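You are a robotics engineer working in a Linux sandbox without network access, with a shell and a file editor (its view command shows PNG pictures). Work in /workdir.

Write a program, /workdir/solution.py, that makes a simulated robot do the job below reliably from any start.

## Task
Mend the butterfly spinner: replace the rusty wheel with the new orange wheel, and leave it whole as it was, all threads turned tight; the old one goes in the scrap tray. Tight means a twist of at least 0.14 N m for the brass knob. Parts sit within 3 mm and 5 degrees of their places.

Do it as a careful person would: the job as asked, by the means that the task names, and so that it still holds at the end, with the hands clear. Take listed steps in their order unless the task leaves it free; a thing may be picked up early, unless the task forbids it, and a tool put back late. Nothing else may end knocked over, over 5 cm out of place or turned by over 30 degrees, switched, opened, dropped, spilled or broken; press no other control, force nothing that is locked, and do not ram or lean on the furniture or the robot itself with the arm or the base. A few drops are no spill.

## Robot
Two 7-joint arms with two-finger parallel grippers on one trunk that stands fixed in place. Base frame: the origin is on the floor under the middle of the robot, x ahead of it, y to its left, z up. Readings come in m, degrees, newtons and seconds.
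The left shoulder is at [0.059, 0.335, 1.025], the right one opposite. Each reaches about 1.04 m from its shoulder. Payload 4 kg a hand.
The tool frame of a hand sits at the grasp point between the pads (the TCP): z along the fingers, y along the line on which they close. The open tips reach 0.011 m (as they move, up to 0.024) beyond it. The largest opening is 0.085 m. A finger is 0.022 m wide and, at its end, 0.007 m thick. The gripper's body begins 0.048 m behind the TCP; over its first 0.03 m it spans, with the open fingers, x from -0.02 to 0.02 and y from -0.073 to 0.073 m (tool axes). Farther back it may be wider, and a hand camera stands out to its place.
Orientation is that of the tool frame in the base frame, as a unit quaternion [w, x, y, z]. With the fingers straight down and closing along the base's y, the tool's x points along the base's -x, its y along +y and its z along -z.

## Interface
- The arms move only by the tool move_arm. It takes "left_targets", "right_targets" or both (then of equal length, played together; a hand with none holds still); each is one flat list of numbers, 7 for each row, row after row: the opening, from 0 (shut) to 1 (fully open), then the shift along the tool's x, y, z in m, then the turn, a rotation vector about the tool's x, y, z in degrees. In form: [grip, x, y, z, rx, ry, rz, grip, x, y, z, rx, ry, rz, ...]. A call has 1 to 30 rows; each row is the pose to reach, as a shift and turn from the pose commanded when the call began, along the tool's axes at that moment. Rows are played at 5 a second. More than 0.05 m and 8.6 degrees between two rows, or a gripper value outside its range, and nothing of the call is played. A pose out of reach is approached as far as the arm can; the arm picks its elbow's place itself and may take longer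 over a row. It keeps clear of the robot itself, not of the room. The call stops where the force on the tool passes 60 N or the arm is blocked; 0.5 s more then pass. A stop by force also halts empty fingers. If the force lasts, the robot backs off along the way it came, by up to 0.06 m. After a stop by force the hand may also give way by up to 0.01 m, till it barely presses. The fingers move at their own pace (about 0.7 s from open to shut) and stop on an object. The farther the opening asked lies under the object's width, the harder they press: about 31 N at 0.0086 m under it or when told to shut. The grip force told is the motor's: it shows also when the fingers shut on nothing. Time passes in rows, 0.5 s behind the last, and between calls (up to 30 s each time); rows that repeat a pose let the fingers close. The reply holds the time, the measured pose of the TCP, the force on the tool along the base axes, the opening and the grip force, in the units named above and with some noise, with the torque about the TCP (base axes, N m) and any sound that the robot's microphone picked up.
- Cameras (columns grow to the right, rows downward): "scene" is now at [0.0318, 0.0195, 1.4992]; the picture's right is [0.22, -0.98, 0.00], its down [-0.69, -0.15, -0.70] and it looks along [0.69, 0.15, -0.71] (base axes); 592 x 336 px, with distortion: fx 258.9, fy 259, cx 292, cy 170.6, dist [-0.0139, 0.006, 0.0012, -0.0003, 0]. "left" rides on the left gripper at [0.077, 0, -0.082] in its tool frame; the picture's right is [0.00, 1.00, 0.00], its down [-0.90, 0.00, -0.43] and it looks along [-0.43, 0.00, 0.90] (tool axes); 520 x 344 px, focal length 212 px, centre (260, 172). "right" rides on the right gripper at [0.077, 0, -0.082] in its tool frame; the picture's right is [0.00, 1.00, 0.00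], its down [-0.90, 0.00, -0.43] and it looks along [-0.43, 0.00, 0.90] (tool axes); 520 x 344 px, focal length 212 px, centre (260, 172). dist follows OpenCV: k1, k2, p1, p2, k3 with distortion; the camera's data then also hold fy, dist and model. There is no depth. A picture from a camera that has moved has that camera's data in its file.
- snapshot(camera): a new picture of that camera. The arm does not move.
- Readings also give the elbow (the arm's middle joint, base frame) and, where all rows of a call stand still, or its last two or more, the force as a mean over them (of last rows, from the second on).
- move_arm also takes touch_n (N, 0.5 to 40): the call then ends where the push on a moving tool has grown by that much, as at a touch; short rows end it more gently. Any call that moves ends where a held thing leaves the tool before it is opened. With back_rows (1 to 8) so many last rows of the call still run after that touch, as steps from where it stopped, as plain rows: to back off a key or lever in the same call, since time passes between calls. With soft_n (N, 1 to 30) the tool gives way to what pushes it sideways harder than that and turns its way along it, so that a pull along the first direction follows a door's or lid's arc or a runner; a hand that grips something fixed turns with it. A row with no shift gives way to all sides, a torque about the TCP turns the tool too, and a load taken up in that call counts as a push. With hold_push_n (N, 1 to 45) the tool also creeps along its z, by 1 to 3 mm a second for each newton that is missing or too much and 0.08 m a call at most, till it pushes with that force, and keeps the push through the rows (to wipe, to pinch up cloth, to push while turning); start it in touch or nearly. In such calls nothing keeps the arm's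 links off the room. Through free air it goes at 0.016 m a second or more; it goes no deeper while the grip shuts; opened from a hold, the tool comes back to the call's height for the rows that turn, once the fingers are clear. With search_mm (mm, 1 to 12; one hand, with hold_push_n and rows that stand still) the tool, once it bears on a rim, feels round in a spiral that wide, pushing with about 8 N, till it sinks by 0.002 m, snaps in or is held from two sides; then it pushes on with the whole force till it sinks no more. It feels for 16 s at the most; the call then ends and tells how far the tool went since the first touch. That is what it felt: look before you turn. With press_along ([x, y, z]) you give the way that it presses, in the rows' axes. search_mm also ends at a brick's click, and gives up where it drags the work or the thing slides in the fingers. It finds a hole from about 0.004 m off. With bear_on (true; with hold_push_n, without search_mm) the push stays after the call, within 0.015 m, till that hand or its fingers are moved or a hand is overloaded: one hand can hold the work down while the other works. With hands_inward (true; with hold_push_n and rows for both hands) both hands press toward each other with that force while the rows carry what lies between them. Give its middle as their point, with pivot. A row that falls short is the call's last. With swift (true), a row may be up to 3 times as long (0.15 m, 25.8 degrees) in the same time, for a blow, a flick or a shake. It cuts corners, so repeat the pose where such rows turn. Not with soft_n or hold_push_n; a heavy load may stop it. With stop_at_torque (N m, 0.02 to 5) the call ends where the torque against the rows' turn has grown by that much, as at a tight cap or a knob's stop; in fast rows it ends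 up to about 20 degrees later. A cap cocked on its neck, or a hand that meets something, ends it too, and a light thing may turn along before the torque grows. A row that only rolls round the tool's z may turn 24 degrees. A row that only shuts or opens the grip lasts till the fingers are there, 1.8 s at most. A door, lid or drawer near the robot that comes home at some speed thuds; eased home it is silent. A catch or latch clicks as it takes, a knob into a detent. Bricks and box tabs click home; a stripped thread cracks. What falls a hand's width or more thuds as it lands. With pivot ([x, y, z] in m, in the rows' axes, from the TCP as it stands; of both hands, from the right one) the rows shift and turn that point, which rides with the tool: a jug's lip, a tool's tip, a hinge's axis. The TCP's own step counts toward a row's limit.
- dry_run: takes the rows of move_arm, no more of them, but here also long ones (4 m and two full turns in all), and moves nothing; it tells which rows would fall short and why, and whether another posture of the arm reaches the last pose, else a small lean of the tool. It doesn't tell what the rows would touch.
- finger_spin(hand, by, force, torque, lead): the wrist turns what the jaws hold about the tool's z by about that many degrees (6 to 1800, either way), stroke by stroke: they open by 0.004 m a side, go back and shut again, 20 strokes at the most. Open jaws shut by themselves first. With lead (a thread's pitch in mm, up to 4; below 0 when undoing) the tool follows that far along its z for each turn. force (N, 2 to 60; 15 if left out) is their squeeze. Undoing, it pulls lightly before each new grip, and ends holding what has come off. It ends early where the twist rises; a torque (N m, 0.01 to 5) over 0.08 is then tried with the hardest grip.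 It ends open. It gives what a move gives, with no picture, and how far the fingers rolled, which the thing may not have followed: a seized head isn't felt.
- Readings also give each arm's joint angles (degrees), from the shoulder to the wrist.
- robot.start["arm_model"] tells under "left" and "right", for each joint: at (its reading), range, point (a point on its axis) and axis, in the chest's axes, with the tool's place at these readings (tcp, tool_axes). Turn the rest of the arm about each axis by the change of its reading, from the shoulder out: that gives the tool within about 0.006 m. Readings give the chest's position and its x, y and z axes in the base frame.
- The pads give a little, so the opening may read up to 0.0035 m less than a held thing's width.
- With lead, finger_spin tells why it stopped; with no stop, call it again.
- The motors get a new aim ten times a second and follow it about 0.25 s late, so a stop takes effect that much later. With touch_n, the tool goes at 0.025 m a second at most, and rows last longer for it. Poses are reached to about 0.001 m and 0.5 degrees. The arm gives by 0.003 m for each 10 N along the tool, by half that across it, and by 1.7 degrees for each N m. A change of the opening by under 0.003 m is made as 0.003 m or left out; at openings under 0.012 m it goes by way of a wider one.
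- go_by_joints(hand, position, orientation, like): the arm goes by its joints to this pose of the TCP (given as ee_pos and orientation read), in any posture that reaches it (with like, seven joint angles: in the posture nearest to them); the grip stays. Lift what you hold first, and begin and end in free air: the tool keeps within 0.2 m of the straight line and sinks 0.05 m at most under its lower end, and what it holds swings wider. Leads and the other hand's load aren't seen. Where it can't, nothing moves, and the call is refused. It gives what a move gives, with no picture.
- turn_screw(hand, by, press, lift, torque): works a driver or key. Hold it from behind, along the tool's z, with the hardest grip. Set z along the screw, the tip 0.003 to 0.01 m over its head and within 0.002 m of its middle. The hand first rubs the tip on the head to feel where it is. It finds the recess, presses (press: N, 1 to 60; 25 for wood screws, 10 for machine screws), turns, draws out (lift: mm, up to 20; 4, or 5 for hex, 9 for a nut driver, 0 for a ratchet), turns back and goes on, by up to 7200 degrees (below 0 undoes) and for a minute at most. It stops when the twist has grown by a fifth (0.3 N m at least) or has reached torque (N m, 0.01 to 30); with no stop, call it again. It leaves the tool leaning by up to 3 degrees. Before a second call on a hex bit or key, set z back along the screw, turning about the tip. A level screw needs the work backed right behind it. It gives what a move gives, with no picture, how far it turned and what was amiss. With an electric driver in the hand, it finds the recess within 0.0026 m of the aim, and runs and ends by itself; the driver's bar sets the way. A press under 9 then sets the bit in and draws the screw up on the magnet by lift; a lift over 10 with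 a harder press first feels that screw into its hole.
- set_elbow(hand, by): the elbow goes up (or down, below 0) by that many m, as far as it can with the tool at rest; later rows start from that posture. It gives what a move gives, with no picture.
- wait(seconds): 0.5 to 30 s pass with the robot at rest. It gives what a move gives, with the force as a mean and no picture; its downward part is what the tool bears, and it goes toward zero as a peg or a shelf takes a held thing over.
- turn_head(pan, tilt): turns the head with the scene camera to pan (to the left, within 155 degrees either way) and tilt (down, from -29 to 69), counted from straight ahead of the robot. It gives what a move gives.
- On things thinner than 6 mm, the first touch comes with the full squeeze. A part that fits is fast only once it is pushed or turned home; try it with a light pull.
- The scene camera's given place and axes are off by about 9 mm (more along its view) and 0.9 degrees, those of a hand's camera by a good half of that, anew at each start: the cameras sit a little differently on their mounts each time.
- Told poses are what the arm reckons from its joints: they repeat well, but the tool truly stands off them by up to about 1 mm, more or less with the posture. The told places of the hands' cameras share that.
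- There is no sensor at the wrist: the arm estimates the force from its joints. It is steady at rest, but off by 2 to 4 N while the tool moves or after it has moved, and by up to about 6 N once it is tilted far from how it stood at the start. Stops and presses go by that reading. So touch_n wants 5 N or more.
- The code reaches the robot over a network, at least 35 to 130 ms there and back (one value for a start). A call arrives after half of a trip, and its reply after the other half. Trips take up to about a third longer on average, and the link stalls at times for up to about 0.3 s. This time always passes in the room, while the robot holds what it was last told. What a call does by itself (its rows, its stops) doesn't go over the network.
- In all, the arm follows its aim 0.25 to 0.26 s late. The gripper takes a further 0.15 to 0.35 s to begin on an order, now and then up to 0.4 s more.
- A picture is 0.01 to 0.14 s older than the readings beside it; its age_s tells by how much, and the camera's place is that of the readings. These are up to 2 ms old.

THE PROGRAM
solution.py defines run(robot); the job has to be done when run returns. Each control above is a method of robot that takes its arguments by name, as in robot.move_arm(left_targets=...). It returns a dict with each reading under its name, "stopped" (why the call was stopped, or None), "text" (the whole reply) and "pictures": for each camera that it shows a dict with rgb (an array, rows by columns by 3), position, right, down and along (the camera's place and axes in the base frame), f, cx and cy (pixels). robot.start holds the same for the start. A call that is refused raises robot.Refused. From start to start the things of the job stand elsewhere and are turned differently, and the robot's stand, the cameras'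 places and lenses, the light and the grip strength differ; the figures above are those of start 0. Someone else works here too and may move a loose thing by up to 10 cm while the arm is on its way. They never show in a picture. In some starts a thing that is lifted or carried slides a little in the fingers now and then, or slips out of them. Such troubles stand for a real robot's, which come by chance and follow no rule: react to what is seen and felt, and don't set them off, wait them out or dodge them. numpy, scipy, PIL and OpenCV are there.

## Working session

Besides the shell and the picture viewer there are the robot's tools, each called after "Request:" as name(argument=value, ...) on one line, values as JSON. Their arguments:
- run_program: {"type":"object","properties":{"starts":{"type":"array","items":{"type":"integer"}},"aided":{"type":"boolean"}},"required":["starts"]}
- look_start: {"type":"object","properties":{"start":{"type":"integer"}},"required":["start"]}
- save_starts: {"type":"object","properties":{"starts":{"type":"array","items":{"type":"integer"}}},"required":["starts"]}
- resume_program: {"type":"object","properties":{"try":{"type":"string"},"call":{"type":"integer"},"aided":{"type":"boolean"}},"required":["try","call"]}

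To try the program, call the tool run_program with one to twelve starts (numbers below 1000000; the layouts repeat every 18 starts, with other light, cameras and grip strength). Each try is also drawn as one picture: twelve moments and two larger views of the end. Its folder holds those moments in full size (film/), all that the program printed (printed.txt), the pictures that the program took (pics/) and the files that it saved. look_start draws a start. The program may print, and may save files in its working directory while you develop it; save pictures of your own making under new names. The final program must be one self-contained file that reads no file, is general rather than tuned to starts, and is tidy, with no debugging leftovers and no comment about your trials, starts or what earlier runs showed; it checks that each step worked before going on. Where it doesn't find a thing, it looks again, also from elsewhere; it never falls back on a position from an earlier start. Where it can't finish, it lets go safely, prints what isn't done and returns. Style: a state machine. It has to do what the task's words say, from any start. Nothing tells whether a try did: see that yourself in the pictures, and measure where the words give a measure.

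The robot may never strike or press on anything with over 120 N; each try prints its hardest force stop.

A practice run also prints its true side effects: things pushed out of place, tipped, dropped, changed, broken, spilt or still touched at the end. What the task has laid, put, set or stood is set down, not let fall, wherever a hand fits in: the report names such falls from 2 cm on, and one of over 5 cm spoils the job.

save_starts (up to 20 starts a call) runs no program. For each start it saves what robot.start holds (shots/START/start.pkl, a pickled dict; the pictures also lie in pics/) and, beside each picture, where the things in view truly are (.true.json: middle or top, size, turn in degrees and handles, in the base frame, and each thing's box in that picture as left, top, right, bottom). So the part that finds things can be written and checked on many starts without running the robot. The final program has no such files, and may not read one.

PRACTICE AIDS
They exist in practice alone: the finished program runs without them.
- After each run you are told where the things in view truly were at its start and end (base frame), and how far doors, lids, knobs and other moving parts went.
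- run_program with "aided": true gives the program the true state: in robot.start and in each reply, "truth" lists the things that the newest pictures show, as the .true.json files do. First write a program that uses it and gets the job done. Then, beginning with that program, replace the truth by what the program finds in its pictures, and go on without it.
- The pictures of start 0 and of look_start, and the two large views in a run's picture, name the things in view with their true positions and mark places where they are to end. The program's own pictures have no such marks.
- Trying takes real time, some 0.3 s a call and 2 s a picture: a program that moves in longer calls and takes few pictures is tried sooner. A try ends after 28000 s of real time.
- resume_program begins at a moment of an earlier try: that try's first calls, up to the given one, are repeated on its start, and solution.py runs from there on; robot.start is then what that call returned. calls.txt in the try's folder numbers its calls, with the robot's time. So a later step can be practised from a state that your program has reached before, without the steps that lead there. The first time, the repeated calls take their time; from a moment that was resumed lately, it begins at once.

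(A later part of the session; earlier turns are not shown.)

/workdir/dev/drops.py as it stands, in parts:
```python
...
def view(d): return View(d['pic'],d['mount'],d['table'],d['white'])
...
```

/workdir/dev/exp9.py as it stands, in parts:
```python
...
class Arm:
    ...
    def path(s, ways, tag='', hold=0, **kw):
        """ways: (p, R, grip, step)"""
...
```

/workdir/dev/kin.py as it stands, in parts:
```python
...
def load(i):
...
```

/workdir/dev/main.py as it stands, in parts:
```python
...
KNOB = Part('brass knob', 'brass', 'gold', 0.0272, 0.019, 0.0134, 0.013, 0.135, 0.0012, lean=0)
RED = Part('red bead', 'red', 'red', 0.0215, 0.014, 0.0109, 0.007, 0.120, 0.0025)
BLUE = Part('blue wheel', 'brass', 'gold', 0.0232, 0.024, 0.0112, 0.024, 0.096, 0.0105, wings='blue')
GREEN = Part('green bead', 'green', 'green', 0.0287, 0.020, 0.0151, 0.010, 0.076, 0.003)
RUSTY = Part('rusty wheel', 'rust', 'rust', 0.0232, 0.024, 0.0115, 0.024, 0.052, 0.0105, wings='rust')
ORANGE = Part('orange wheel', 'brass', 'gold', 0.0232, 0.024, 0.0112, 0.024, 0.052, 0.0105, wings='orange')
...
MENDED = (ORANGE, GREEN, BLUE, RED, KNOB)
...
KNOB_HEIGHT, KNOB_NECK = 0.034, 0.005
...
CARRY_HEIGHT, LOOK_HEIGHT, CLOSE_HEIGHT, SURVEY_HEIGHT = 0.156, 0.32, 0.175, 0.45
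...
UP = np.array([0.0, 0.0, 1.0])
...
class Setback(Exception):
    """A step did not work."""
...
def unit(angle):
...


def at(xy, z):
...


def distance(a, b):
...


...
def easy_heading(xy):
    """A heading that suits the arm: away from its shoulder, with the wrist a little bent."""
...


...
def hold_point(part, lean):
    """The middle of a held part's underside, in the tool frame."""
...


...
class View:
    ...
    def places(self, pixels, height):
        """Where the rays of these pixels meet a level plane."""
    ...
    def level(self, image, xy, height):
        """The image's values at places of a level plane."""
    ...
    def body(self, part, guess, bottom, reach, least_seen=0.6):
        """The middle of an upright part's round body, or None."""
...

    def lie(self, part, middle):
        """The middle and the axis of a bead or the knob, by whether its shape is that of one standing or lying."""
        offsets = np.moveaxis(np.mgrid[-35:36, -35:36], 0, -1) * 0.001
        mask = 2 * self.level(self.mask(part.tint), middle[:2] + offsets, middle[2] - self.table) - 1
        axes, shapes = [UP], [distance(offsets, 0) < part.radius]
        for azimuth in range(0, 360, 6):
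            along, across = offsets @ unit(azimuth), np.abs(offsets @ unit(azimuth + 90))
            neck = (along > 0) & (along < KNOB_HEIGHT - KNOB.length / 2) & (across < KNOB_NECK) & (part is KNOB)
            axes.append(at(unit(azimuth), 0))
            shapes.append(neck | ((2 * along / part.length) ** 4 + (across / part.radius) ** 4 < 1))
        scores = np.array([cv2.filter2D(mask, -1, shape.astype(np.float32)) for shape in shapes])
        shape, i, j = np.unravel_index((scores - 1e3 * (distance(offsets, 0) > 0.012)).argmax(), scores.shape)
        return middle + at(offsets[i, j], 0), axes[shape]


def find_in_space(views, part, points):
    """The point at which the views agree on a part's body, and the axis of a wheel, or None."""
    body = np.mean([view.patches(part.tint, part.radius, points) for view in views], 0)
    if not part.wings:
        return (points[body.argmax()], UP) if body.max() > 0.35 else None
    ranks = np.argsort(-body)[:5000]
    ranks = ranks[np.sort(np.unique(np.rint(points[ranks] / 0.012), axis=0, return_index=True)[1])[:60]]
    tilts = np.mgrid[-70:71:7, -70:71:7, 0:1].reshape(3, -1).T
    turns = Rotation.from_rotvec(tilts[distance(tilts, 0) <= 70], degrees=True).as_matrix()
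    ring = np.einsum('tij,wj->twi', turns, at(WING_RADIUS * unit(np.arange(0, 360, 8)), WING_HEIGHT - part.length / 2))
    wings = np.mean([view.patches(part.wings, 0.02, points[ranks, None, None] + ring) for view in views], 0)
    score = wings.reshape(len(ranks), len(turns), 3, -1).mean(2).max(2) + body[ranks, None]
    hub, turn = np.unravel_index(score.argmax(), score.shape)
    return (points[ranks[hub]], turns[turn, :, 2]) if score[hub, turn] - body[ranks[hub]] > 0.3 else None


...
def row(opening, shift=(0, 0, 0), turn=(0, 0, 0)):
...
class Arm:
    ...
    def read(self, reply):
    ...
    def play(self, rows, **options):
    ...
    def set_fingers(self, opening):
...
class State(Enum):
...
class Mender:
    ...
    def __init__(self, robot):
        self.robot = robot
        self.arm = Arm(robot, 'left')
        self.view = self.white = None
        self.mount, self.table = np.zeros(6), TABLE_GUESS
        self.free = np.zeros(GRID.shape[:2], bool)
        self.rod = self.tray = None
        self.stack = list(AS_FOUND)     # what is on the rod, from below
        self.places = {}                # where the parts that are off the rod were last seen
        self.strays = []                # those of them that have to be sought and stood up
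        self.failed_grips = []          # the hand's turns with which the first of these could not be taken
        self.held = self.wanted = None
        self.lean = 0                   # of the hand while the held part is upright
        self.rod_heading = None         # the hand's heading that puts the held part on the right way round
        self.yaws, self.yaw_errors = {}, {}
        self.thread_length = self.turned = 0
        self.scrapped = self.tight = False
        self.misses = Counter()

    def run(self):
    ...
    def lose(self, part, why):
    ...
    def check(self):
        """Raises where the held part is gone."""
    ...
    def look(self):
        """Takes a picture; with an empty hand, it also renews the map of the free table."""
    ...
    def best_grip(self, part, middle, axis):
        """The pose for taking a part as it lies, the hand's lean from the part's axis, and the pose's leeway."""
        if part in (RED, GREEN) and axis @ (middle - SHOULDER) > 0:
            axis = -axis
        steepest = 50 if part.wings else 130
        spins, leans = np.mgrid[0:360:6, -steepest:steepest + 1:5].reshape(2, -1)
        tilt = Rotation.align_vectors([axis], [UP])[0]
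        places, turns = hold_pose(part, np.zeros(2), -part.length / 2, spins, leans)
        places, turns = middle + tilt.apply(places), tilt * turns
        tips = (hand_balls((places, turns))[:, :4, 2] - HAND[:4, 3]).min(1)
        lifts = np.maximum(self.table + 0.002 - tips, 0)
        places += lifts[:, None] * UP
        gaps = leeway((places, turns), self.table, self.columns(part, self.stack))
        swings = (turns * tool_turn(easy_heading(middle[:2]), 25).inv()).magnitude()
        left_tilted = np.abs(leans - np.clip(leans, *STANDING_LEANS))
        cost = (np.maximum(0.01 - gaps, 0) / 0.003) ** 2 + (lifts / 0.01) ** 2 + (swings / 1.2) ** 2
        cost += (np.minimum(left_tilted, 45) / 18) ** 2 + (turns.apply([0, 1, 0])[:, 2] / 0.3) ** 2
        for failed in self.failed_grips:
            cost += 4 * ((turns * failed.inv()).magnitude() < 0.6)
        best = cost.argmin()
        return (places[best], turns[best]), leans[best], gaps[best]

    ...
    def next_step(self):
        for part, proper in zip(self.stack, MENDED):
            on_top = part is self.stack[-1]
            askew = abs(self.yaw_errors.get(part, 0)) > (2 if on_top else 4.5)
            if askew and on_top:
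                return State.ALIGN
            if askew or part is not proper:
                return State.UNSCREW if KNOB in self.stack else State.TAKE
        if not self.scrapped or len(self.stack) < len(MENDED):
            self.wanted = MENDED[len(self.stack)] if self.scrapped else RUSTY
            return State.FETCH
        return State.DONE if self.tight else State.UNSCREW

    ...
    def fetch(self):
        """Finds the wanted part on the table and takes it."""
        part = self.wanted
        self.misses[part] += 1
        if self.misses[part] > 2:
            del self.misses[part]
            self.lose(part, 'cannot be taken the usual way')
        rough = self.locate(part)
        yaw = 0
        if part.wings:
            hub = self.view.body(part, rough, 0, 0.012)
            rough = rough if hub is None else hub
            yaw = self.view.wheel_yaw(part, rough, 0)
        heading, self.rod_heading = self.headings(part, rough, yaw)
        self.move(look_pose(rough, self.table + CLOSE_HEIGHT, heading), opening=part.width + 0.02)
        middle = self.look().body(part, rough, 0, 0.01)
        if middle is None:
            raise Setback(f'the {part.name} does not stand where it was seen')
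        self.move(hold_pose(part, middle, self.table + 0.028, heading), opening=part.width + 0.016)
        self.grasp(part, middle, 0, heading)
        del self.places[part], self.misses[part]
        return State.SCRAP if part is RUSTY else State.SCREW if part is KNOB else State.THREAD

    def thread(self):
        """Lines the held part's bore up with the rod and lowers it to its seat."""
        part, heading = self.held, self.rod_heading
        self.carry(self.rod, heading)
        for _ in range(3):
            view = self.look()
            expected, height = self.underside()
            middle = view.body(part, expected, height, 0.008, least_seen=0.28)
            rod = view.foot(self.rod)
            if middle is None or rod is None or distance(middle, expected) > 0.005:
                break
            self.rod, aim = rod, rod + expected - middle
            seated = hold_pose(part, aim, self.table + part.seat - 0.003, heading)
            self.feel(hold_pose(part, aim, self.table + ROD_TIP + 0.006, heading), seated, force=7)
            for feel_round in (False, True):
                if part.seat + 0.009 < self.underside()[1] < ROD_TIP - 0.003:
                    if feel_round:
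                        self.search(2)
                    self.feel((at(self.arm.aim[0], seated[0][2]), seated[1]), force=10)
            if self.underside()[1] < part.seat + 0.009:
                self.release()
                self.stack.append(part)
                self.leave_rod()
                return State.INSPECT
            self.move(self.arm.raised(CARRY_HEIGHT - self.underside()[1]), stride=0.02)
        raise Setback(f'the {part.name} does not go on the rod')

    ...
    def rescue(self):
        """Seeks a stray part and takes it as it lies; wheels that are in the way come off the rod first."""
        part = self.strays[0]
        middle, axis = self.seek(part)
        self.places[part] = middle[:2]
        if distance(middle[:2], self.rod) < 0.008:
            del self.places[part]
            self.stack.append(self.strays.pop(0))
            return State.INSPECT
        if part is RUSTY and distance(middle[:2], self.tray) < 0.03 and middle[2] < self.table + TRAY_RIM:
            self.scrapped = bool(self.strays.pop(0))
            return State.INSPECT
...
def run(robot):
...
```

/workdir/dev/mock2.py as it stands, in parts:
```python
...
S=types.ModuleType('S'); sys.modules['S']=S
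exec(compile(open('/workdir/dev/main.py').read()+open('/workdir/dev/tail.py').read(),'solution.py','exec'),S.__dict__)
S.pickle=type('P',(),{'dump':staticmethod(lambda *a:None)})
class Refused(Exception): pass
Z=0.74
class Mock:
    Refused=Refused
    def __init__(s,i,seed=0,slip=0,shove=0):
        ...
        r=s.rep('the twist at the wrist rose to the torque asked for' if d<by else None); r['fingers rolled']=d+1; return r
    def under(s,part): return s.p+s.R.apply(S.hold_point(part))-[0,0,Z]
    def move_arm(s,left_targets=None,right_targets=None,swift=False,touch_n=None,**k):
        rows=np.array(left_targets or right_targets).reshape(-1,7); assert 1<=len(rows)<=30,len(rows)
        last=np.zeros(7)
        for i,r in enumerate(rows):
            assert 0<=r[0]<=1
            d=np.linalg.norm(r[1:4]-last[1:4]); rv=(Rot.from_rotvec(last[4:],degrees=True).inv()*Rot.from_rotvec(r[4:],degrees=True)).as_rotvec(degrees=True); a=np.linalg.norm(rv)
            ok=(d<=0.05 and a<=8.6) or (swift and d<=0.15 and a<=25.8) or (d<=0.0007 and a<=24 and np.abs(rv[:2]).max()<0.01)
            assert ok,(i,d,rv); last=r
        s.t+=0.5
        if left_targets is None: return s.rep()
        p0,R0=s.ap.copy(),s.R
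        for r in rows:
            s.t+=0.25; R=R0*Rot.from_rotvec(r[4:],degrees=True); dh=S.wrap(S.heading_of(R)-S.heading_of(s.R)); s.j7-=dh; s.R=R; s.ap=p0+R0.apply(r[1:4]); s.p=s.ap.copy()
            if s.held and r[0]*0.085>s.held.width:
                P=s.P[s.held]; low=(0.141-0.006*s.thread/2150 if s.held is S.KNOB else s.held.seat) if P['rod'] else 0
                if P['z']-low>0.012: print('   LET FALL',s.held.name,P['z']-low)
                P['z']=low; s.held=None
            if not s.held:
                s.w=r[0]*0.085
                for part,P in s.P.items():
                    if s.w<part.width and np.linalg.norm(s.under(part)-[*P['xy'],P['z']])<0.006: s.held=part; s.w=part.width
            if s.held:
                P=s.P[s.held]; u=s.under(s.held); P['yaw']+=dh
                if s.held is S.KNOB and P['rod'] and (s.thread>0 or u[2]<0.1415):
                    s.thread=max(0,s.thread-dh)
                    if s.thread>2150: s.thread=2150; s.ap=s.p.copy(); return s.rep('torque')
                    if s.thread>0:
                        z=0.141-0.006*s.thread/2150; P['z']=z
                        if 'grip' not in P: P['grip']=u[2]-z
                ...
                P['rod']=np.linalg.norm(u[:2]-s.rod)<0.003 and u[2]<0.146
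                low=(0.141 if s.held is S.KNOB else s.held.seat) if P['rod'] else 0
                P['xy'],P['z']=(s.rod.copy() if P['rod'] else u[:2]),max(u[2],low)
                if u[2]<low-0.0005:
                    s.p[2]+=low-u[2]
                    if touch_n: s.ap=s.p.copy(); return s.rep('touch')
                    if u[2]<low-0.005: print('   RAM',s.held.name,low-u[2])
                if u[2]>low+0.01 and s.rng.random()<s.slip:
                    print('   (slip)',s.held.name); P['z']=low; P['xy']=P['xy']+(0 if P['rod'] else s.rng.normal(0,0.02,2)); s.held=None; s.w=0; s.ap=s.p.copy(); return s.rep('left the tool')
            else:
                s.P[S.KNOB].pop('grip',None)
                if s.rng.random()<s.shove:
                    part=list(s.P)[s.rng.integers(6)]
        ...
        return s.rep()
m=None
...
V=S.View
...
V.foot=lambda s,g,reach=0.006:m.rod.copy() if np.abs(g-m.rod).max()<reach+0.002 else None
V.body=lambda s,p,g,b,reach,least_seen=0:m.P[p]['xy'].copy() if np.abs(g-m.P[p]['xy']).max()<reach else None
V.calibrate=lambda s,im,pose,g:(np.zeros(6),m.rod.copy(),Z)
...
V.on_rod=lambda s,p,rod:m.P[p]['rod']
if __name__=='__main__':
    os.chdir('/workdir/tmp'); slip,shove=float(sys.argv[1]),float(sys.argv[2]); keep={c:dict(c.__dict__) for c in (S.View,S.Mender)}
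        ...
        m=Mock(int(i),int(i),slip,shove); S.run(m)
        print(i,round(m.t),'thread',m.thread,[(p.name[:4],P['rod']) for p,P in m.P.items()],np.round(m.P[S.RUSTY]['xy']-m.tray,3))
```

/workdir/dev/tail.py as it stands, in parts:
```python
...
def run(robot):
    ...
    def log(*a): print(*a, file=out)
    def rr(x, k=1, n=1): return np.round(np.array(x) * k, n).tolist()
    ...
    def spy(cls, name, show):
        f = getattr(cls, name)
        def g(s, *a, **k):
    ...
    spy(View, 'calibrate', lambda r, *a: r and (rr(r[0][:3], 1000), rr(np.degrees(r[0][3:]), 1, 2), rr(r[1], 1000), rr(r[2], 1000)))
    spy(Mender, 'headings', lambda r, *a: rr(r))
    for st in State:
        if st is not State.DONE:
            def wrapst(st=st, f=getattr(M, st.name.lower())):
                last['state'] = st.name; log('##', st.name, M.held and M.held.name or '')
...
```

```bash
cd /workdir; python3 - <<'E'
s=open('dev/mock2.py').read()
def rep(a,b,n=1):
    global s
    assert s.count(a)==n,(a,s.count(a)); s=s.replace(a,b)
rep("class Refused(Exception): pass","""class Refused(Exception): pass
def heading_of(turn):
    x,y,_=turn.apply([0,1,0]); return np.degrees(np.arctan2(x,-y))
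S.heading_of=heading_of""")
rep("    def under(s,part): return s.p+s.R.apply(S.hold_point(part))-[0,0,Z]","""    def under(s,part): return s.p+s.R.apply(s.rel)+[0,0,-Z-part.length/2]
    def mid(s,part): P=s.P[part]; return np.array([*P['xy'],Z+P['z']+part.length/2])""")
rep("                P['z']=low; s.held=None\n","""                P['z']=low; a=s.R.apply(s.relax); tilt=np.degrees(np.arccos(min(1,abs(a[2]) if s.held in (S.RED,S.GREEN) else a[2])))
                if tilt>3: print('   set down with tilt',s.held.name,round(tilt))
                P['axis']=S.UP if tilt<42 or s.held.wings else S.at(a[:2]/np.linalg.norm(a[:2]),0); s.held=None
""")
rep("""if s.w<part.width and np.linalg.norm(s.under(part)-[*P['xy'],P['z']])<0.006: s.held=part; s.w=part.width""","""rel=s.R.inv().apply(s.mid(part)-s.p); ax=s.R.inv().apply(P.get('axis',S.UP))
                    if s.w<part.width and abs(rel[0])<0.016 and abs(rel[1])<0.008 and 0<rel[2]<0.034 and abs(ax[1])<0.3: s.held=part; s.w=part.width; s.rel=rel; s.relax=ax""")
rep("""P['xy']=P['xy']+(0 if P['rod'] else s.rng.normal(0,0.02,2)); s.held=None;""","""s.fall(s.held); s.held=None;""")
rep("    def move_arm(","""    def fall(s,part):
        P=s.P[part]; P['axis']=S.UP
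        if P['rod']: return
        while True:
            xy=P['xy']+s.rng.normal(0,0.03 if part.wings else 0.08,2)
            if 0.5<xy[0]<0.92 and S.distance(xy,s.rod)>0.085 and all(S.distance(xy,Q['xy'])>0.07 for q,Q in s.P.items() if q is not part): break
        P['xy']=xy
        if s.rng.random()<0.7:
            t=np.radians(s.rng.uniform(0,45) if part.wings else 90); P['axis']=S.at(np.sin(t)*S.unit(s.rng.uniform(0,360)),np.cos(t))
        print('      lies',np.round(xy,2),np.round(xy-s.rod,2),np.round(P['axis'],2))
    def move_arm(""")
rep("if np.abs(g-m.P[p]['xy']).max()<reach else None","if np.abs(g-m.P[p]['xy']).max()<reach and (m.held or m.P[p].get('axis',S.UP)[2]>0.9) else None")
rep("if __name__","""S.find_in_space=lambda views,p,points:(m.mid(p),m.P[p].get('axis',S.UP)) if S.distance(points,m.mid(p)).min()<0.006 else None
V.lie=lambda s,p,mid:(m.mid(p),m.P[p].get('axis',S.UP))
if __name__""")
rep("[(p.name[:4],P['rod']) for","[(p.name[:4],int(P['rod'])) for")
open('dev/mock2.py','w').write(s)
s=open('dev/tail.py').read()
rep("    spy(Mender, 'headings', lambda r, *a: rr(r))\n","""    spy(Mender, 'headings', lambda r, *a: rr(r))
    spy(Mender, 'seek', lambda r, p: (p.name, rr(r[0], 1000, 0), rr(r[1], 1, 2)))
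    spy(Mender, 'best_grip', lambda r, *a: ('z', rr(r[0][1].apply([0, 0, 1]), 1, 2), 'y', rr(r[0][1].apply([0, 1, 0]), 1, 2), 'lean', int(r[1]), 'gap', rr(r[2], 1000, 0)))
""")
open('dev/tail.py','w').write(s)
E
time python3 dev/mock2.py 0 0 3 5; python3 dev/mock2.py 0.01 0 1 2 4; grep "best_grip\|seek" tmp/log.txt
```

```text
The spinner is mended.
3 370 thread 2150.0 [('rust', 0), ('gree', 1), ('blue', 1), ('red ', 1), ('bras', 1), ('oran', 1)] [ 0. -0.]
The spinner is mended.
5 374 thread 2150.0 [('rust', 0), ('gree', 1), ('blue', 1), ('red ', 1), ('bras', 1), ('oran', 1)] [0. 0.]
The spinner is mended.
1 367 thread 2150.0 [('rust', 0), ('gree', 1), ('blue', 1), ('red ', 1), ('bras', 1), ('oran', 1)] [-0.  0.]
   (slip) brass knob
      lies [0.54 0.16] [-0.11  0.14] [ 0.42 -0.91  0.  ]
PARK: the brass knob slipped out of the fingers
   set down with tilt brass knob 50
   (slip) blue wheel
      lies [0.63 0.37] [-0.03  0.35] [0. 0. 1.]
THREAD: the blue wheel slipped out of the fingers
FETCH: the brass knob does not stand where it was seen
FETCH: the brass knob does not stand where it was seen
FETCH: the brass knob cannot be taken the usual way
   (slip) brass knob
      lies [0.58 0.2 ] [-0.07  0.18] [0.67 0.74 0.  ]
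RESCUE: the brass knob slipped out of the fingers
   (slip) brass knob
      lies [0.58 0.11] [-0.08  0.09] [0. 0. 1.]
RESCUE: the brass knob slipped out of the fingers
The spinner is mended.
2 537 thread 2150.0 [('rust', 0), ('gree', 1), ('blue', 1), ('red ', 1), ('bras', 1), ('oran', 1)] [-0.  0.]
   (slip) green bead
TAKE: the green bead slipped out of the fingers
   (slip) green bead
      lies [ 0.53 -0.2 ] [-0.14 -0.2 ] [ 0.6 -0.8  0. ]
PARK: the green bead slipped out of the fingers
   set down with tilt green bead 5
   (slip) rusty wheel
      lies [ 0.72 -0.24] [ 0.06 -0.23] [-0.09  0.11  0.99]
SCRAP: the rusty wheel slipped out of the fingers
The spinner is mended.
4 477 thread 2150.0 [('rust', 0), ('gree', 1), ('blue', 1), ('red ', 1), ('bras', 1), ('oran', 1)] [-0. -0.]
            = seek ('green bead', [665.0, -6.0, 826.0], [0.0, 0.0, 1.0])
            = seek ('green bead', [529.0, -205.0, 750.0], [0.6, -0.8, 0.0])
            = best_grip ('z', [0.57, -0.74, -0.34], 'y', [-0.8, -0.6, -0.02], 'lean', -20, 'gap', 9.0)
            = seek ('rusty wheel', [721.0, -238.0, 752.0], [-0.09, 0.11, 0.99])
            = best_grip ('z', [0.48, -0.38, -0.79], 'y', [-0.59, -0.81, 0.03], 'lean', 30, 'gap', 19.0)
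real	0m2.883s
user	0m2.867s
sys	0m0.212s
```

```bash
cd /workdir; python3 - <<'E'
s=open('dev/main.py').read()
def rep(a,b,n=1):
    global s
    assert s.count(a)==n,(a,s.count(a)); s=s.replace(a,b)
rep("(np.minimum(left_tilted, 45) / 18) ** 2","(np.clip(left_tilted - 15, 0, 30) / 10) ** 2")
rep("        self.misses = Counter()\n","        self.fetches = 0                # of the wanted part, since it was last wanted anew or stood up\n")
rep("""            self.wanted = MENDED[len(self.stack)] if self.scrapped else RUSTY
""","""            wanted = MENDED[len(self.stack)] if self.scrapped else RUSTY
            self.wanted, self.fetches = wanted, self.fetches * (wanted is self.wanted)
""")
rep("""        self.misses[part] += 1
        if self.misses[part] > 2:
            del self.misses[part]
            self.lose(part, 'cannot be taken the usual way')
""","""        self.fetches += 1
        if self.fetches > 3:
            self.lose(part, 'does not come to its place the usual way')
""")
rep("del self.places[part], self.misses[part]","del self.places[part]")
rep("""        part = self.strays[0]
        middle, axis""","""        part, self.fetches = self.strays[0], 0
        middle, axis""")
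open('dev/main.py','w').write(s)
E
cat > dev/t_lie.py <<'E'
import sys; sys.path.insert(0,'/workdir/dev')
from drops import *
from collections import Counter
C=Counter()
for r in sorted(glob.glob('runs/01[24]_*')):
    if r.endswith('012_start75'): continue
    for d in pickle.load(open(f'{r}/views.pkl','rb')):
        if d['held'] or d['white'] is None: continue
        V=view(d)
        for part in (KNOB,RED,GREEN):
            t=d['truth'].get(part.name)
            if not t or not 0.74<t['centre'][2]<0.76 or distance(V.position[:2],t['centre'][:2])>0.075 or V.position[2]>1.1: continue
            c=np.array(t['centre']); c[2]=0.74+(0.011 if part is KNOB else c[2]-0.74)
            m,ax=V.lie(part,c+[0.003,-0.002,0]); lying=60<t['tilt']<120; kind='close' if V.position[2]<0.97 else 'high'
            C[part.name,kind,lying,bool(ax[2]<1)]+=1
            if lying or ax[2]<1: print(r[-3:],d['tag'],part.name,kind,t['tilt'],t['yaw'],'az',round(np.degrees(np.arctan2(ax[1],ax[0]))),ax[2],np.round((m-c)*1e3))
for k in sorted(C): print(k,C[k])
E
python3 dev/t_lie.py; cat dev/t_cal4.py; python3 dev/t_cal4.py | tail -20
```

```text
110 79 red bead high 180 128.0 az 90 0.0 [-2. -4.  0.]
110 81 red bead high 180 128.0 az 0 0.0 [-5. -4.  0.]
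110 83 red bead high 180 128.0 az 90 0.0 [-3. -4.  0.]
110 97 brass knob high 0 -14.0 az 180 0.0 [-1. -1.  0.]
110 99 brass knob high 0 -14.0 az -162 0.0 [-1.  0.  0.]
110 99 red bead high 180 128.0 az 90 0.0 [-4. -4.  0.]
110 101 brass knob high 0 -14.0 az 180 0.0 [-1. -1.  0.]
110 101 red bead high 180 128.0 az 90 0.0 [-2. -4.  0.]
112 77 red bead high 90 57.0 az 144 0.0 [-1.  0.  0.]
112 79 red bead high 90 57.0 az 144 0.0 [-1.  0.  0.]
112 81 red bead high 90 57.0 az 144 0.0 [-1.  0.  0.]
112 151 green bead high 90 63.0 az 156 0.0 [0. 1. 0.]
117 59 brass knob high 90 -51.0 az 36 0.0 [-5. -4.  0.]
117 61 brass knob high 90 -51.0 az 36 0.0 [-6. -6.  0.]
117 63 brass knob high 90 -51.0 az 36 0.0 [-6. -6.  0.]
117 65 brass knob close 90 -51.0 az 36 0.0 [-6. -5.  0.]
117 80 red bead high 180 151.0 az 144 0.0 [1. 0. 0.]
117 82 red bead high 180 151.0 az 54 0.0 [1. 2. 0.]
117 84 red bead high 180 151.0 az 126 0.0 [1. 0. 0.]
117 100 red bead high 180 151.0 az 174 0.0 [0. 1. 0.]
117 102 red bead high 180 151.0 az 0 0.0 [0. 0. 0.]
117 116 green bead high 90 87.0 az 174 0.0 [ 1. -1.  0.]
117 118 green bead high 90 87.0 az 174 0.0 [2. 1. 0.]
117 120 green bead high 90 87.0 az 0 0.0 [ 1. -1.  0.]
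117 134 green bead high 90 140.0 az 48 0.0 [2. 1. 0.]
117 136 green bead high 90 140.0 az 48 0.0 [0. 1. 0.]
117 138 green bead high 90 140.0 az 48 0.0 [1. 1. 0.]
119 59 brass knob high 90 166.0 az -102 0.0 [2. 9. 0.]
119 61 brass knob high 90 166.0 az -102 0.0 [2. 8. 0.]
119 63 brass knob high 90 166.0 az -102 0.0 [2. 8. 0.]
119 65 brass knob close 90 166.0 az -102 0.0 [2. 9. 0.]
119 80 brass knob high 90 168.0 az -102 0.0 [2. 8. 0.]
119 80 red bead high 0 -30.0 az 150 0.0 [ 0. -1.  0.]
119 84 brass knob high 90 168.0 az -102 0.0 [3. 8. 0.]
119 86 brass knob close 90 168.0 az -102 0.0 [3. 7. 0.]
119 119 green bead high 0 -164.0 az 150 0.0 [1. 0. 0.]
119 121 brass knob high 90 168.0 az -102 0.0 [3. 9. 0.]
119 121 red bead high 0 -30.0 az 150 0.0 [0. 0. 0.]
122 71 red bead high 0 0.0 az 150 0.0 [0. 0. 0.]
125 59 brass knob high 90 -102.0 az 168 0.0 [9. 0. 0.]
125 61 brass knob high 90 -102.0 az 168 0.0 [ 9. -2.  0.]
125 63 brass knob high 90 -102.0 az 168 0.0 [ 8. -1.  0.]
125 65 brass knob close 90 -102.0 az 168 0.0 [ 9. -1.  0.]
125 80 red bead high 0 -66.0 az 150 0.0 [1. 1. 0.]
125 84 red bead high 0 -66.0 az 150 0.0 [1. 1. 0.]
('brass knob', 'close', False, False) 3
('brass knob', 'close', True, True) 4
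('brass knob', 'high', False, False) 17
('brass knob', 'high', False, True) 3
('brass knob', 'high', True, True) 12
('green bead', 'close', False, False) 5
('green bead', 'high', False, False) 16
('green bead', 'high', False, True) 1
('green bead', 'high', True, True) 7
('red bead', 'close', False, False) 7
('red bead', 'high', False, False) 22
('red bead', 'high', False, True) 15
('red bead', 'high', True, True) 3
import sys; sys.path.insert(0,'/workdir/dev')
import pickle,numpy as np,glob
from main import *
ims=[]
for r in sorted(sum([glob.glob('runs/'+a) for a in sys.argv[1:]],[])):
    v=[d for d in pickle.load(open(f'{r}/views.pkl','rb')) if d.get('state')=='GAUGE'][:3]; d=v[-1]
    Vs=[View(x['pic'],np.zeros(6),0.74,x['white']) for x in v]; V=Vs[-1]; pose=(d['p'],Rotation.from_matrix(d['R']))
    dark=np.min([x.tint('dark') for x in Vs],0)
    fc=[V.finger_corner(dark,pose,side,25) for side in (-1,1)]
    knob=V.circle('brass',d['rod'],0.148,KNOB.radius,0.025); foot=[round(V.circle('dark',knob.middle,FOOT_HEIGHT,FOOT_RADIUS*s,0.008).seen,2) for s in (0.96,1,1.04)]
    c=V.calibrate(dark,pose,d['rod'])
    fc=[V.finger_corner(dark,pose,side,3) for side in (-1,1)]
    print(r,[(p.round(1).tolist(),round(float(s),2)) for p,s in fc],round(knob.seen,2),max(foot),c and (np.round(c[0][:3]*1e3,1),np.round(c[1]*1e3,1),round(c[2]*1e3,1)))
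    S=4; im=cv2.resize(np.clip((2-dark)*200,0,255).astype(np.uint8),None,fx=S,fy=S,interpolation=cv2.INTER_CUBIC); im=cv2.cvtColor(im,cv2.COLOR_GRAY2BGR)
    for p,_ in fc: cv2.circle(im,tuple(int(x) for x in (p+0.5)*S),2,(0,0,255),-1)
    ims.append(np.hstack([im[195*S:270*S,130*S:200*S],im[195*S:270*S,320*S:390*S]]))
while len(ims)%2: ims.append(ims[0]*0)
cv2.imwrite('tmp/a.png',np.vstack([np.hstack(ims[k:k+2]) for k in range(0,len(ims),2)]))Traceback (most recent call last):
  File "/workdir/dev/t_cal4.py", line 18, in <module>
    cv2.imwrite('tmp/a.png',np.vstack([np.hstack(ims[k:k+2]) for k in range(0,len(ims),2)]))
                            ~~~~~~~~~^^^^^^^^^^^^^^^^^^^^^^^^^^^^^^^^^^^^^^^^^^^^^^^^^^^^^^
    return _nx.concatenate(arrs, 0, dtype=dtype, casting=casting)
           ~~~~~~~~~~~~~~~^^^^^^^^^^^^^^^^^^^^^^^^^^^^^^^^^^^^^^^
ValueError: need at least one array to concatenate
```

```bash
cd /workdir; cat > dev/t_lie2.py <<'E'
import sys; sys.path.insert(0,'/workdir/dev')
from drops import *
res={}
for r in sorted(glob.glob('runs/01[24]_*')):
    if r.endswith('012_start75'): continue
    for d in pickle.load(open(f'{r}/views.pkl','rb')):
        if d['held'] or d['white'] is None: continue
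        V=view(d)
        for part in (KNOB,RED,GREEN):
            t=d['truth'].get(part.name)
            if not t or not 0.74<t['centre'][2]<0.76 or distance(V.position[:2],t['centre'][:2])>0.1 or V.position[2]>1.1: continue
            c=np.array(t['centre']); c[2]=0.74+(0.011 if part is KNOB else c[2]-0.74); lying=60<t['tilt']<120
            offsets = np.moveaxis(np.mgrid[-35:36, -35:36], 0, -1) * 0.001
            mask = 2 * V.level(V.mask(part.tint), c[:2] + offsets, c[2] - V.table) - 1
            shapes=[distance(offsets,0)<part.radius]
            for azimuth in range(0, 360, 6):
                along, across = offsets @ unit(azimuth), np.abs(offsets @ unit(azimuth + 90))
                neck = (along > 0) & (along < KNOB_HEIGHT - KNOB.length / 2) & (across < KNOB_NECK) & (part is KNOB)
                shapes.append(neck | ((2 * along / part.length) ** 4 + (across / part.radius) ** 4 < 1))
            sc=np.array([(cv2.filter2D(mask,-1,s.astype(np.float32))-1e3*(distance(offsets,0)>0.012)).max() for s in shapes])/shapes[1].sum()
            res.setdefault((part.name,lying),[]).append((sc[1:].max()-sc[0],sc[1:].max()-sc[1:].min(),sc.max()))
for k in sorted(res):
    a=np.array(res[k]); print(k,len(a),*[np.percentile(a[:,i],[0,5,50,85,95,100]).round(2) for i in range(3)])
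E
python3 dev/t_lie2.py;  python3 dev/t_cal4.py '013_*' '014_*' '015_*' | cut -c1-20,75-200
```

```text
('brass knob', False) 28 [-0.22 -0.22 -0.19 -0.16  0.05  0.08] [0.02 0.02 0.03 0.07 0.23 0.26] [-0.89  0.71  0.79  0.87  0.91  0.95]
('brass knob', True) 17 [0.14 0.15 0.17 0.2  0.21 0.22] [0.37 0.39 0.41 0.43 0.45 0.47] [0.49 0.51 0.64 0.72 0.75 0.78]
('green bead', False) 23 [-0.21 -0.21 -0.14 -0.04 -0.02  0.06] [0.06 0.07 0.09 0.1  0.11 0.19] [0.74 0.74 0.91 0.94 1.02 1.03]
('green bead', True) 8 [0.22 0.23 0.26 0.27 0.27 0.27] [0.28 0.29 0.34 0.41 0.43 0.43] [0.35 0.38 0.49 0.58 0.61 0.63]
('red bead', False) 47 [-0.25 -0.22 -0.05  0.15  0.4   0.41] [0.05 0.05 0.08 0.12 0.14 0.24] [-0.75 -0.45  0.81  0.96  1.02  1.09]
('red bead', True) 3 [0.31 0.31 0.32 0.32 0.32 0.32] [0.41 0.41 0.41 0.42 0.42 0.42] [0.6  0.6  0.6  0.61 0.62 0.62]
runs/013_start100 [(51 (array([-1.7,  3.7,  8.6]), array([632.2,  64.5]), np.float64(740.5))
runs/013_start105 [(4 (array([ 7.1, -6.4,  3.3]), array([693.5, 131.8]), np.float64(740.8))
runs/013_start75 [([array([ 5.9,  1.5, -5.7]), array([670.7,  69.2]), np.float64(739.7))
runs/013_start85 [([array([ 0.5, -4.6,  3.6]), array([674.3, 138.2]), np.float64(740.6))
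runs/013_start90 [([3 (array([0.1, 4.3, 2.4]), array([715.8, 194.5]), np.float64(741.5))
runs/013_start92 [([ (array([-0.4, -0.2, -1.6]), array([655.8,  22.3]), np.float64(741.4))
runs/013_start94 [([ (array([ 4.4, -2.5, -2.1]), array([664.6,  -7.1]), np.float64(740.4))
runs/013_start98 [([ (array([ 8.9, -0.7, -5. ]), array([603. , 138.2]), np.float64(740.6))
runs/014_start108 [( (array([ 2.2, -5. ,  3.7]), array([715.2, 192.6]), np.float64(741.3))
runs/014_start110 [((array([ 1.2, -1.1, 14.3]), array([655. ,  21.4]), np.float64(740.1))
runs/014_start112 [( (array([-2.1, -1.9, 10.6]), array([664.7,  -5.9]), np.float64(739.9))
runs/014_start115 [( (array([-1.6, -1.8, -0.7]), array([602.6,  15.9]), np.float64(740.5))
runs/014_start117 [((array([ 5.4,  0.4, -7.4]), array([605.2, 149.9]), np.float64(739.1))
runs/014_start119 [( (array([ 3. , -3. ,  2.5]), array([678.3, 148.8]), np.float64(740.6))
runs/014_start122 [(3 (array([-2.3,  2.4, -2.4]), array([669.7, 210.6]), np.float64(740.2))
runs/014_start125 [(53 (array([-5.2,  1.6,  2.6]), array([604.6,  33.8]), np.float64(740.6))
runs/015_start200 [( (array([ 0.6, -0.1,  7.8]), array([656.2,  22.4]), np.float64(739.6))
runs/015_start201 [( (array([-2.7, -0.5, -2.8]), array([672. ,  69.3]), np.float64(741.9))
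runs/015_start203 [((array([-3.1, -3.8, -1.7]), array([673.7,  78.3]), np.float64(740.4))
runs/015_start204 [( (array([ 5.7, -4.1, -2.1]), array([642.9, 145.6]), np.float64(740.0))
```

```bash
cd /workdir; python3 - <<'E'
s=open('dev/main.py').read()
def rep(a,b,n=1):
    global s
    assert s.count(a)==n,(a,s.count(a)); s=s.replace(a,b)
def between(a,b,new):
    global s
    i=s.index(a); j=s.index(b,i); s=s[:i]+new+s[j:]
between("    def lie(self","\n\ndef find_in_space",'''    def lie(self, part, middle):
        """The middle and the axis of a bead or the knob: it stands unless its shape from above has a direction."""
        offsets = np.moveaxis(np.mgrid[-35:36, -35:36], 0, -1) * 0.001
        mask = 2 * self.level(self.mask(part.tint), middle[:2] + offsets, middle[2] - self.table) - 1
        near, azimuths, scores = distance(offsets, 0) < 0.012, np.arange(0, 360, 6), []
        for azimuth in azimuths:
            along, across = offsets @ unit(azimuth), np.abs(offsets @ unit(azimuth + 90))
            neck = (along > 0) & (along < KNOB_HEIGHT - KNOB.length / 2) & (across < KNOB_NECK) & (part is KNOB)
            shape = neck | ((2 * along / part.length) ** 4 + (across / part.radius) ** 4 < 1)
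            scores.append(cv2.filter2D(mask, -1, shape / shape.sum())[near])
        if np.ptp(np.max(scores, 1)) < 0.25:
            return middle, UP
        way, place = np.unravel_index(np.argmax(scores), np.shape(scores))
        return middle + at(offsets[near][place], 0), at(unit(azimuths[way]), 0)
''')
rep("""            raise Setback(f'the {part.name} does not stand where it was seen')
""","""            raise Setback(f'the {part.name} does not stand where it was seen')
        if not part.wings and self.view.lie(part, at(middle, self.table + part.outline))[1] is not UP:
            self.lose(part, 'lies on its side')
""")
open('dev/main.py','w').write(s)
s=open('dev/mock2.py').read()
rep("V.lie=lambda s,p,mid:(m.mid(p),m.P[p].get('axis',S.UP))","V.lie=lambda s,p,mid:(m.mid(p),m.P[p].get('axis',S.UP))")
open('dev/mock2.py','w').write(s)
E
cat > dev/exp_rescue.py <<'E'


def experiment(M, log, views):
    rng = np.random.default_rng(int(M.robot.start['left_ee_pos'][0] * 1e4))
    todo = {KNOB: 2, RED: 1, BLUE: 1, GREEN: 1, RUSTY: 1, ORANGE: 1}
    carry, next_step = M.carry, M.next_step
    def dropping(xy, heading, height=CARRY_HEIGHT):
        part = M.held
        if todo.get(part):
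            todo[part] -= 1; h = easy_heading(M.rod)
            way = unit(rng.uniform(70, 130) * (-1 if part is RUSTY else 1)); r = rng.choice([0.02, 0.035, 0.05, 0.07, 0.1]); step = 0.045 if r > 0.09 else r / 2.2
            carry(M.rod, h); d = M.arm.aim[1].inv().apply(at(way, 0))
            M.arm.play([row(part.width + 0.008, d * step * k) for k in (1, 2, 3, 4, 4, 4, 4)])
            M.arm.set_fingers(0); log('DROP', part.name, r); M.check()
        carry(xy, heading, height)
    def until_orange():
        return State.DONE if ORANGE in M.stack else next_step()
    M.carry, M.next_step = dropping, until_orange
    M.run()
E
python3 dev/t_lie.py | tail -14; python3 dev/mock2.py 0.01 0.01 2 6 7; cat dev/main.py dev/tail.py dev/exp_rescue.py > solution.py
```

```text
125 61 brass knob high 90 -102.0 az 168 0.0 [ 9. -2.  0.]
125 63 brass knob high 90 -102.0 az 168 0.0 [ 8. -1.  0.]
125 65 brass knob close 90 -102.0 az 168 0.0 [ 9. -1.  0.]
('brass knob', 'close', False, False) 3
('brass knob', 'close', True, True) 4
('brass knob', 'high', False, False) 19
('brass knob', 'high', False, True) 1
('brass knob', 'high', True, True) 12
('green bead', 'close', False, False) 5
('green bead', 'high', False, False) 17
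('green bead', 'high', True, True) 7
('red bead', 'close', False, False) 7
('red bead', 'high', False, False) 37
('red bead', 'high', True, True) 3
   (slip) brass knob
      lies [0.56 0.12] [-0.1  0.1] [ 0.42 -0.91  0.  ]
PARK: the brass knob slipped out of the fingers
   set down with tilt brass knob 65
   (shove) red bead
   (slip) blue wheel
      lies [0.63 0.37] [-0.03  0.35] [0. 0. 1.]
THREAD: the blue wheel slipped out of the fingers
FETCH: the brass knob does not stand where it was seen
FETCH: the brass knob does not stand where it was seen
FETCH: the brass knob does not stand where it was seen
FETCH: the brass knob does not come to its place the usual way
   (shove) brass knob
RESCUE: the fingers did not close on the brass knob
   set down with tilt brass knob 20
The spinner is mended.
2 517 thread 2150.0 [('rust', 0), ('gree', 1), ('blue', 1), ('red ', 1), ('bras', 1), ('oran', 1)] [-0.  0.]
   (shove) orange wheel
   (shove) orange wheel
   (slip) rusty wheel
TAKE: the rusty wheel slipped out of the fingers
   (slip) red bead
      lies [0.65 0.29] [0.01 0.14] [-0.06  1.    0.  ]
THREAD: the red bead slipped out of the fingers
   set down with tilt red bead 15
   (slip) red bead
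THREAD: the red bead slipped out of the fingers
   (slip) brass knob
      lies [0.73 0.05] [ 0.09 -0.1 ] [0. 0. 1.]
SCREW: the brass knob slipped out of the fingers
   (slip) brass knob
      lies [ 0.59 -0.13] [-0.06 -0.27] [0.24 0.97 0.  ]
RESCUE: the brass knob slipped out of the fingers
   set down with tilt brass knob 15
The spinner is mended.
6 518 thread 2150.0 [('rust', 0), ('gree', 1), ('blue', 1), ('red ', 1), ('bras', 1), ('oran', 1)] [0. 0.]
The spinner is mended.
7 368 thread 2150.0 [('rust', 0), ('gree', 1), ('blue', 1), ('red ', 1), ('bras', 1), ('oran', 1)] [0. 0.]
```

```bash
cd /workdir; python3 - <<'E'
s=open('dev/main.py').read()
a="""        middle = self.look().body(part, rough, 0, 0.01)
        if middle is None:
            raise Setback(f'the {part.name} does not stand where it was seen')
        if not part.wings and self.view.lie(part, at(middle, self.table + part.outline))[1] is not UP:
            self.lose(part, 'lies on its side')
"""
b="""        view = self.look()
        if not part.wings and view.lie(part, at(rough, self.table + part.outline))[1] is not UP:
            self.lose(part, 'lies on its side')
        middle = view.body(part, rough, 0, 0.01)
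        if middle is None:
            raise Setback(f'the {part.name} does not stand where it was seen')
"""
assert a in s; open('dev/main.py','w').write(s.replace(a,b))
E
python3 dev/mock2.py 0.01 0 2 | tail -3; cat dev/main.py dev/tail.py dev/exp_rescue.py > solution.py
```

```text
THREAD: the blue wheel slipped out of the fingers
The spinner is mended.
2 438 thread 2150.0 [('rust', 0), ('gree', 1), ('blue', 1), ('red ', 1), ('bras', 1), ('oran', 1)] [-0.  0.]
```

Request:
run_program(starts=[108,112,117,119], aided=true)

```text
start 108: the program ran to its end; ended at 697 s after 386 calls; force stops 0; side effects: none; picture: runs/016_start108/film.png
truly, at the start (base frame, m): cast iron spinner foot middle [0.715, 0.194, 0.812], turned -73.0 degrees; new orange wheel middle [0.693, 0.443, 0.756], turned 109.0 degrees; green bead middle [0.715, 0.194, 0.826], turned -73.0 degrees; blue wheel middle [0.729, 0.19, 0.85], turned -13.0 degrees; brass knob middle [0.715, 0.194, 0.892], turned -73.0 degrees; rusty wheel middle [0.718, 0.178, 0.807], turned -73.0 degrees; spinner scrap top [0.748, -0.08, 0.744], turned -90.0 degrees
truly, at the end (base frame, m): cast iron spinner foot middle [0.715, 0.195, 0.812], turned -73.0 degrees; new orange wheel middle [0.691, 0.436, 0.756], turned 123.0 degrees; green bead middle [0.844, 0.371, 0.75], turned -56.0 degrees; blue wheel middle [0.722, 0.628, 0.754], turned -44.0 degrees; red bead middle [0.846, 0.54, 0.747], turned -72.0 degrees; brass knob middle [0.723, 0.409, 0.754], turned -26.0 degrees; rusty wheel middle [0.61, 0.058, 0.762], turned -17.0 degrees; spinner scrap top [0.748, -0.08, 0.744], turned -90.0 degrees
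PARK: the brass knob slipped out of the fingers
PARK: the red bead slipped out of the fingers
RESCUE: the fingers did not close on the brass knob
PARK: the blue wheel slipped out of the fingers
PARK: the green bead slipped out of the fingers
SCRAP: the rusty wheel slipped out of the fingers
RESCUE: the fingers did not close on the brass knob
RESCUE: the fingers did not close on the brass knob
RESCUE: the fingers did not close on the brass knob
RESCUE: the fingers did not close on the brass knob
PARK: the brass knob slipped out of the fingers
RESCUE: the brass knob is out of reach
RESCUE: the brass knob is out of reach
RESCUE: the brass knob is out of reach
RESCUE: the brass knob is out of reach
RESCUE: the brass knob is out of reach
RESCUE: the brass knob is out of reach
Not done: the orange wheel is not on the rod; the green bead is not on the rod; the blue wheel is not on the rod; the red bead is not on the rod; the brass knob is not on the rod; the rusty wheel is not in the tray; the knob is not tight.

start 112: the program ran to its end; ended at 551 s after 316 calls; force stops 0; side effects: spinner old was dropped, not set down; picture: runs/016_start112/film.png
truly, at the start (base frame, m): cast iron spinner foot middle [0.665, -0.006, 0.812], turned -111.0 degrees; new orange wheel middle [0.629, 0.188, 0.756], turned 88.0 degrees; green bead middle [0.665, -0.006, 0.826], turned -111.0 degrees; blue wheel middle [0.673, -0.019, 0.85], turned -51.0 degrees; red bead middle [0.665, -0.006, 0.867], turned -111.0 degrees; brass knob middle [0.665, -0.006, 0.892], turned -111.0 degrees; rusty wheel middle [0.657, -0.021, 0.807], turned -111.0 degrees; spinner scrap top [0.698, -0.28, 0.744], turned -90.0 degrees
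truly, at the end (base frame, m): cast iron spinner foot middle [0.665, -0.006, 0.812], turned -111.0 degrees; new orange wheel middle [0.612, 0.185, 0.756], turned 132.0 degrees; green bead middle [0.683, 0.073, 0.762], turned -58.0 degrees; blue wheel middle [0.676, 0.085, 0.754], turned -17.0 degrees; red bead middle [0.731, 0.079, 0.747], turned -174.0 degrees; brass knob middle [0.701, 0.104, 0.754], turned 121.0 degrees; rusty wheel middle [0.659, -0.093, 0.766], turned -83.0 degrees; spinner scrap top [0.698, -0.28, 0.744], turned -90.0 degrees
PARK: the brass knob slipped out of the fingers
PARK: the red bead slipped out of the fingers
PARK: the blue wheel slipped out of the fingers
PARK: the green bead slipped out of the fingers
SCRAP: the rusty wheel slipped out of the fingers
RESCUE: the fingers did not close on the brass knob
RESCUE: the fingers met something on the way to the brass knob
RESCUE: the fingers met something on the way to the brass knob
RESCUE: the fingers did not close on the brass knob
RESCUE: the fingers met something on the way to the brass knob
RESCUE: the fingers did not close on the brass knob
RESCUE: the fingers met something on the way to the brass knob
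RESCUE: the fingers did not close on the brass knob
RESCUE: the fingers met something on the way to the brass knob
RESCUE: the fingers did not close on the brass knob
RESCUE: the fingers met something on the way to the brass knob
Not done: the orange wheel is not on the rod; the green bead is not on the rod; the blue wheel is not on the rod; the red bead is not on the rod; the brass knob is not on the rod; the rusty wheel is not in the tray; the knob is not tight.

start 117: the program ran to its end; ended at 536 s after 291 calls; force stops 0; side effects: spinner big bead on the floor; spinner old was dropped, not set down; picture: runs/016_start117/film.png
truly, at the start (base frame, m): cast iron spinner foot middle [0.604, 0.149, 0.812], turned -85.0 degrees; new orange wheel middle [0.743, 0.343, 0.756], turned 107.0 degrees; green bead middle [0.604, 0.149, 0.826], turned -85.0 degrees; blue wheel middle [0.617, 0.142, 0.85], turned -25.0 degrees; red bead middle [0.604, 0.149, 0.867], turned -85.0 degrees; brass knob middle [0.604, 0.149, 0.892], turned -85.0 degrees; rusty wheel middle [0.604, 0.132, 0.807], turned -85.0 degrees; spinner scrap top [0.698, -0.18, 0.744], turned -90.0 degrees; scrap tray middle [0.698, -0.18, 0.752], turned -90.0 degrees
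truly, at the end (base frame, m): cast iron spinner foot middle [0.604, 0.149, 0.812], turned -85.0 degrees; new orange wheel middle [0.743, 0.343, 0.756], turned 107.0 degrees; blue wheel middle [0.517, 0.188, 0.758], turned -47.0 degrees; red bead middle [0.766, 0.302, 0.75], turned 140.0 degrees; brass knob middle [0.996, -0.127, 0.751], turned -154.0 degrees; rusty wheel middle [0.654, 0.021, 0.755], turned -96.0 degrees; spinner scrap top [0.698, -0.18, 0.744], turned -90.0 degrees
PARK: the brass knob slipped out of the fingers
RESCUE: the fingers did not close on the brass knob
RESCUE: the fingers did not close on the brass knob
RESCUE: the fingers did not close on the brass knob
RESCUE: the fingers did not close on the brass knob
RESCUE: the fingers met something on the way to the brass knob
RESCUE: the fingers did not close on the brass knob
RESCUE: the brass knob slipped out of the fingers
PARK: the red bead slipped out of the fingers
PARK: the blue wheel slipped out of the fingers
PARK: the green bead slipped out of the fingers
SCRAP: the rusty wheel slipped out of the fingers
RESCUE: the fingers met something on the way to the brass knob
RESCUE: the fingers did not close on the brass knob
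Not done: the orange wheel is not on the rod; the green bead is not on the rod; the blue wheel is not on the rod; the red bead is not on the rod; the brass knob is not on the rod; the rusty wheel is not in the tray; the knob is not tight.

start 119: the program ran to its end; ended at 632 s after 356 calls; force stops 0; side effects: none; picture: runs/016_start119/film.png
truly, at the start (base frame, m): cast iron spinner foot middle [0.678, 0.149, 0.812], turned -128.0 degrees; new orange wheel middle [0.847, 0.491, 0.756], turned 140.0 degrees; green bead middle [0.678, 0.149, 0.826], turned -128.0 degrees; blue wheel middle [0.682, 0.135, 0.85], turned -68.0 degrees; brass knob middle [0.678, 0.149, 0.892], turned -128.0 degrees; rusty wheel middle [0.666, 0.137, 0.807], turned -128.0 degrees; spinner scrap top [0.748, -0.13, 0.744], turned -90.0 degrees
truly, at the end (base frame, m): cast iron spinner foot middle [0.678, 0.149, 0.812], turned -128.0 degrees; new orange wheel middle [0.692, 0.143, 0.808], turned -7.0 degrees; green bead middle [0.78, 0.33, 0.75], turned -72.0 degrees; blue wheel middle [0.806, 0.68, 0.754], turned -149.0 degrees; red bead middle [0.722, 0.364, 0.747], turned 36.0 degrees; brass knob middle [0.6, 0.556, 0.757], turned 17.0 degrees; rusty wheel middle [0.741, -0.148, 0.759], turned -128.0 degrees; spinner scrap top [0.748, -0.13, 0.744], turned -90.0 degrees
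PARK: the brass knob slipped out of the fingers
PARK: the arm stopped: out of reach
PARK: the red bead slipped out of the fingers
RESCUE: the fingers did not close on the red bead
PARK: the blue wheel slipped out of the fingers
TAKE: the fingers did not close on the green bead
PARK: the green bead slipped out of the fingers
SCRAP: the rusty wheel slipped out of the fingers
RESCUE: the fingers did not close on the red bead
THREAD: the orange wheel slipped out of the fingers
Not done: the green bead is not on the rod; the blue wheel is not on the rod; the red bead is not on the rod; the brass knob is not on the rod; the knob is not tight.
```

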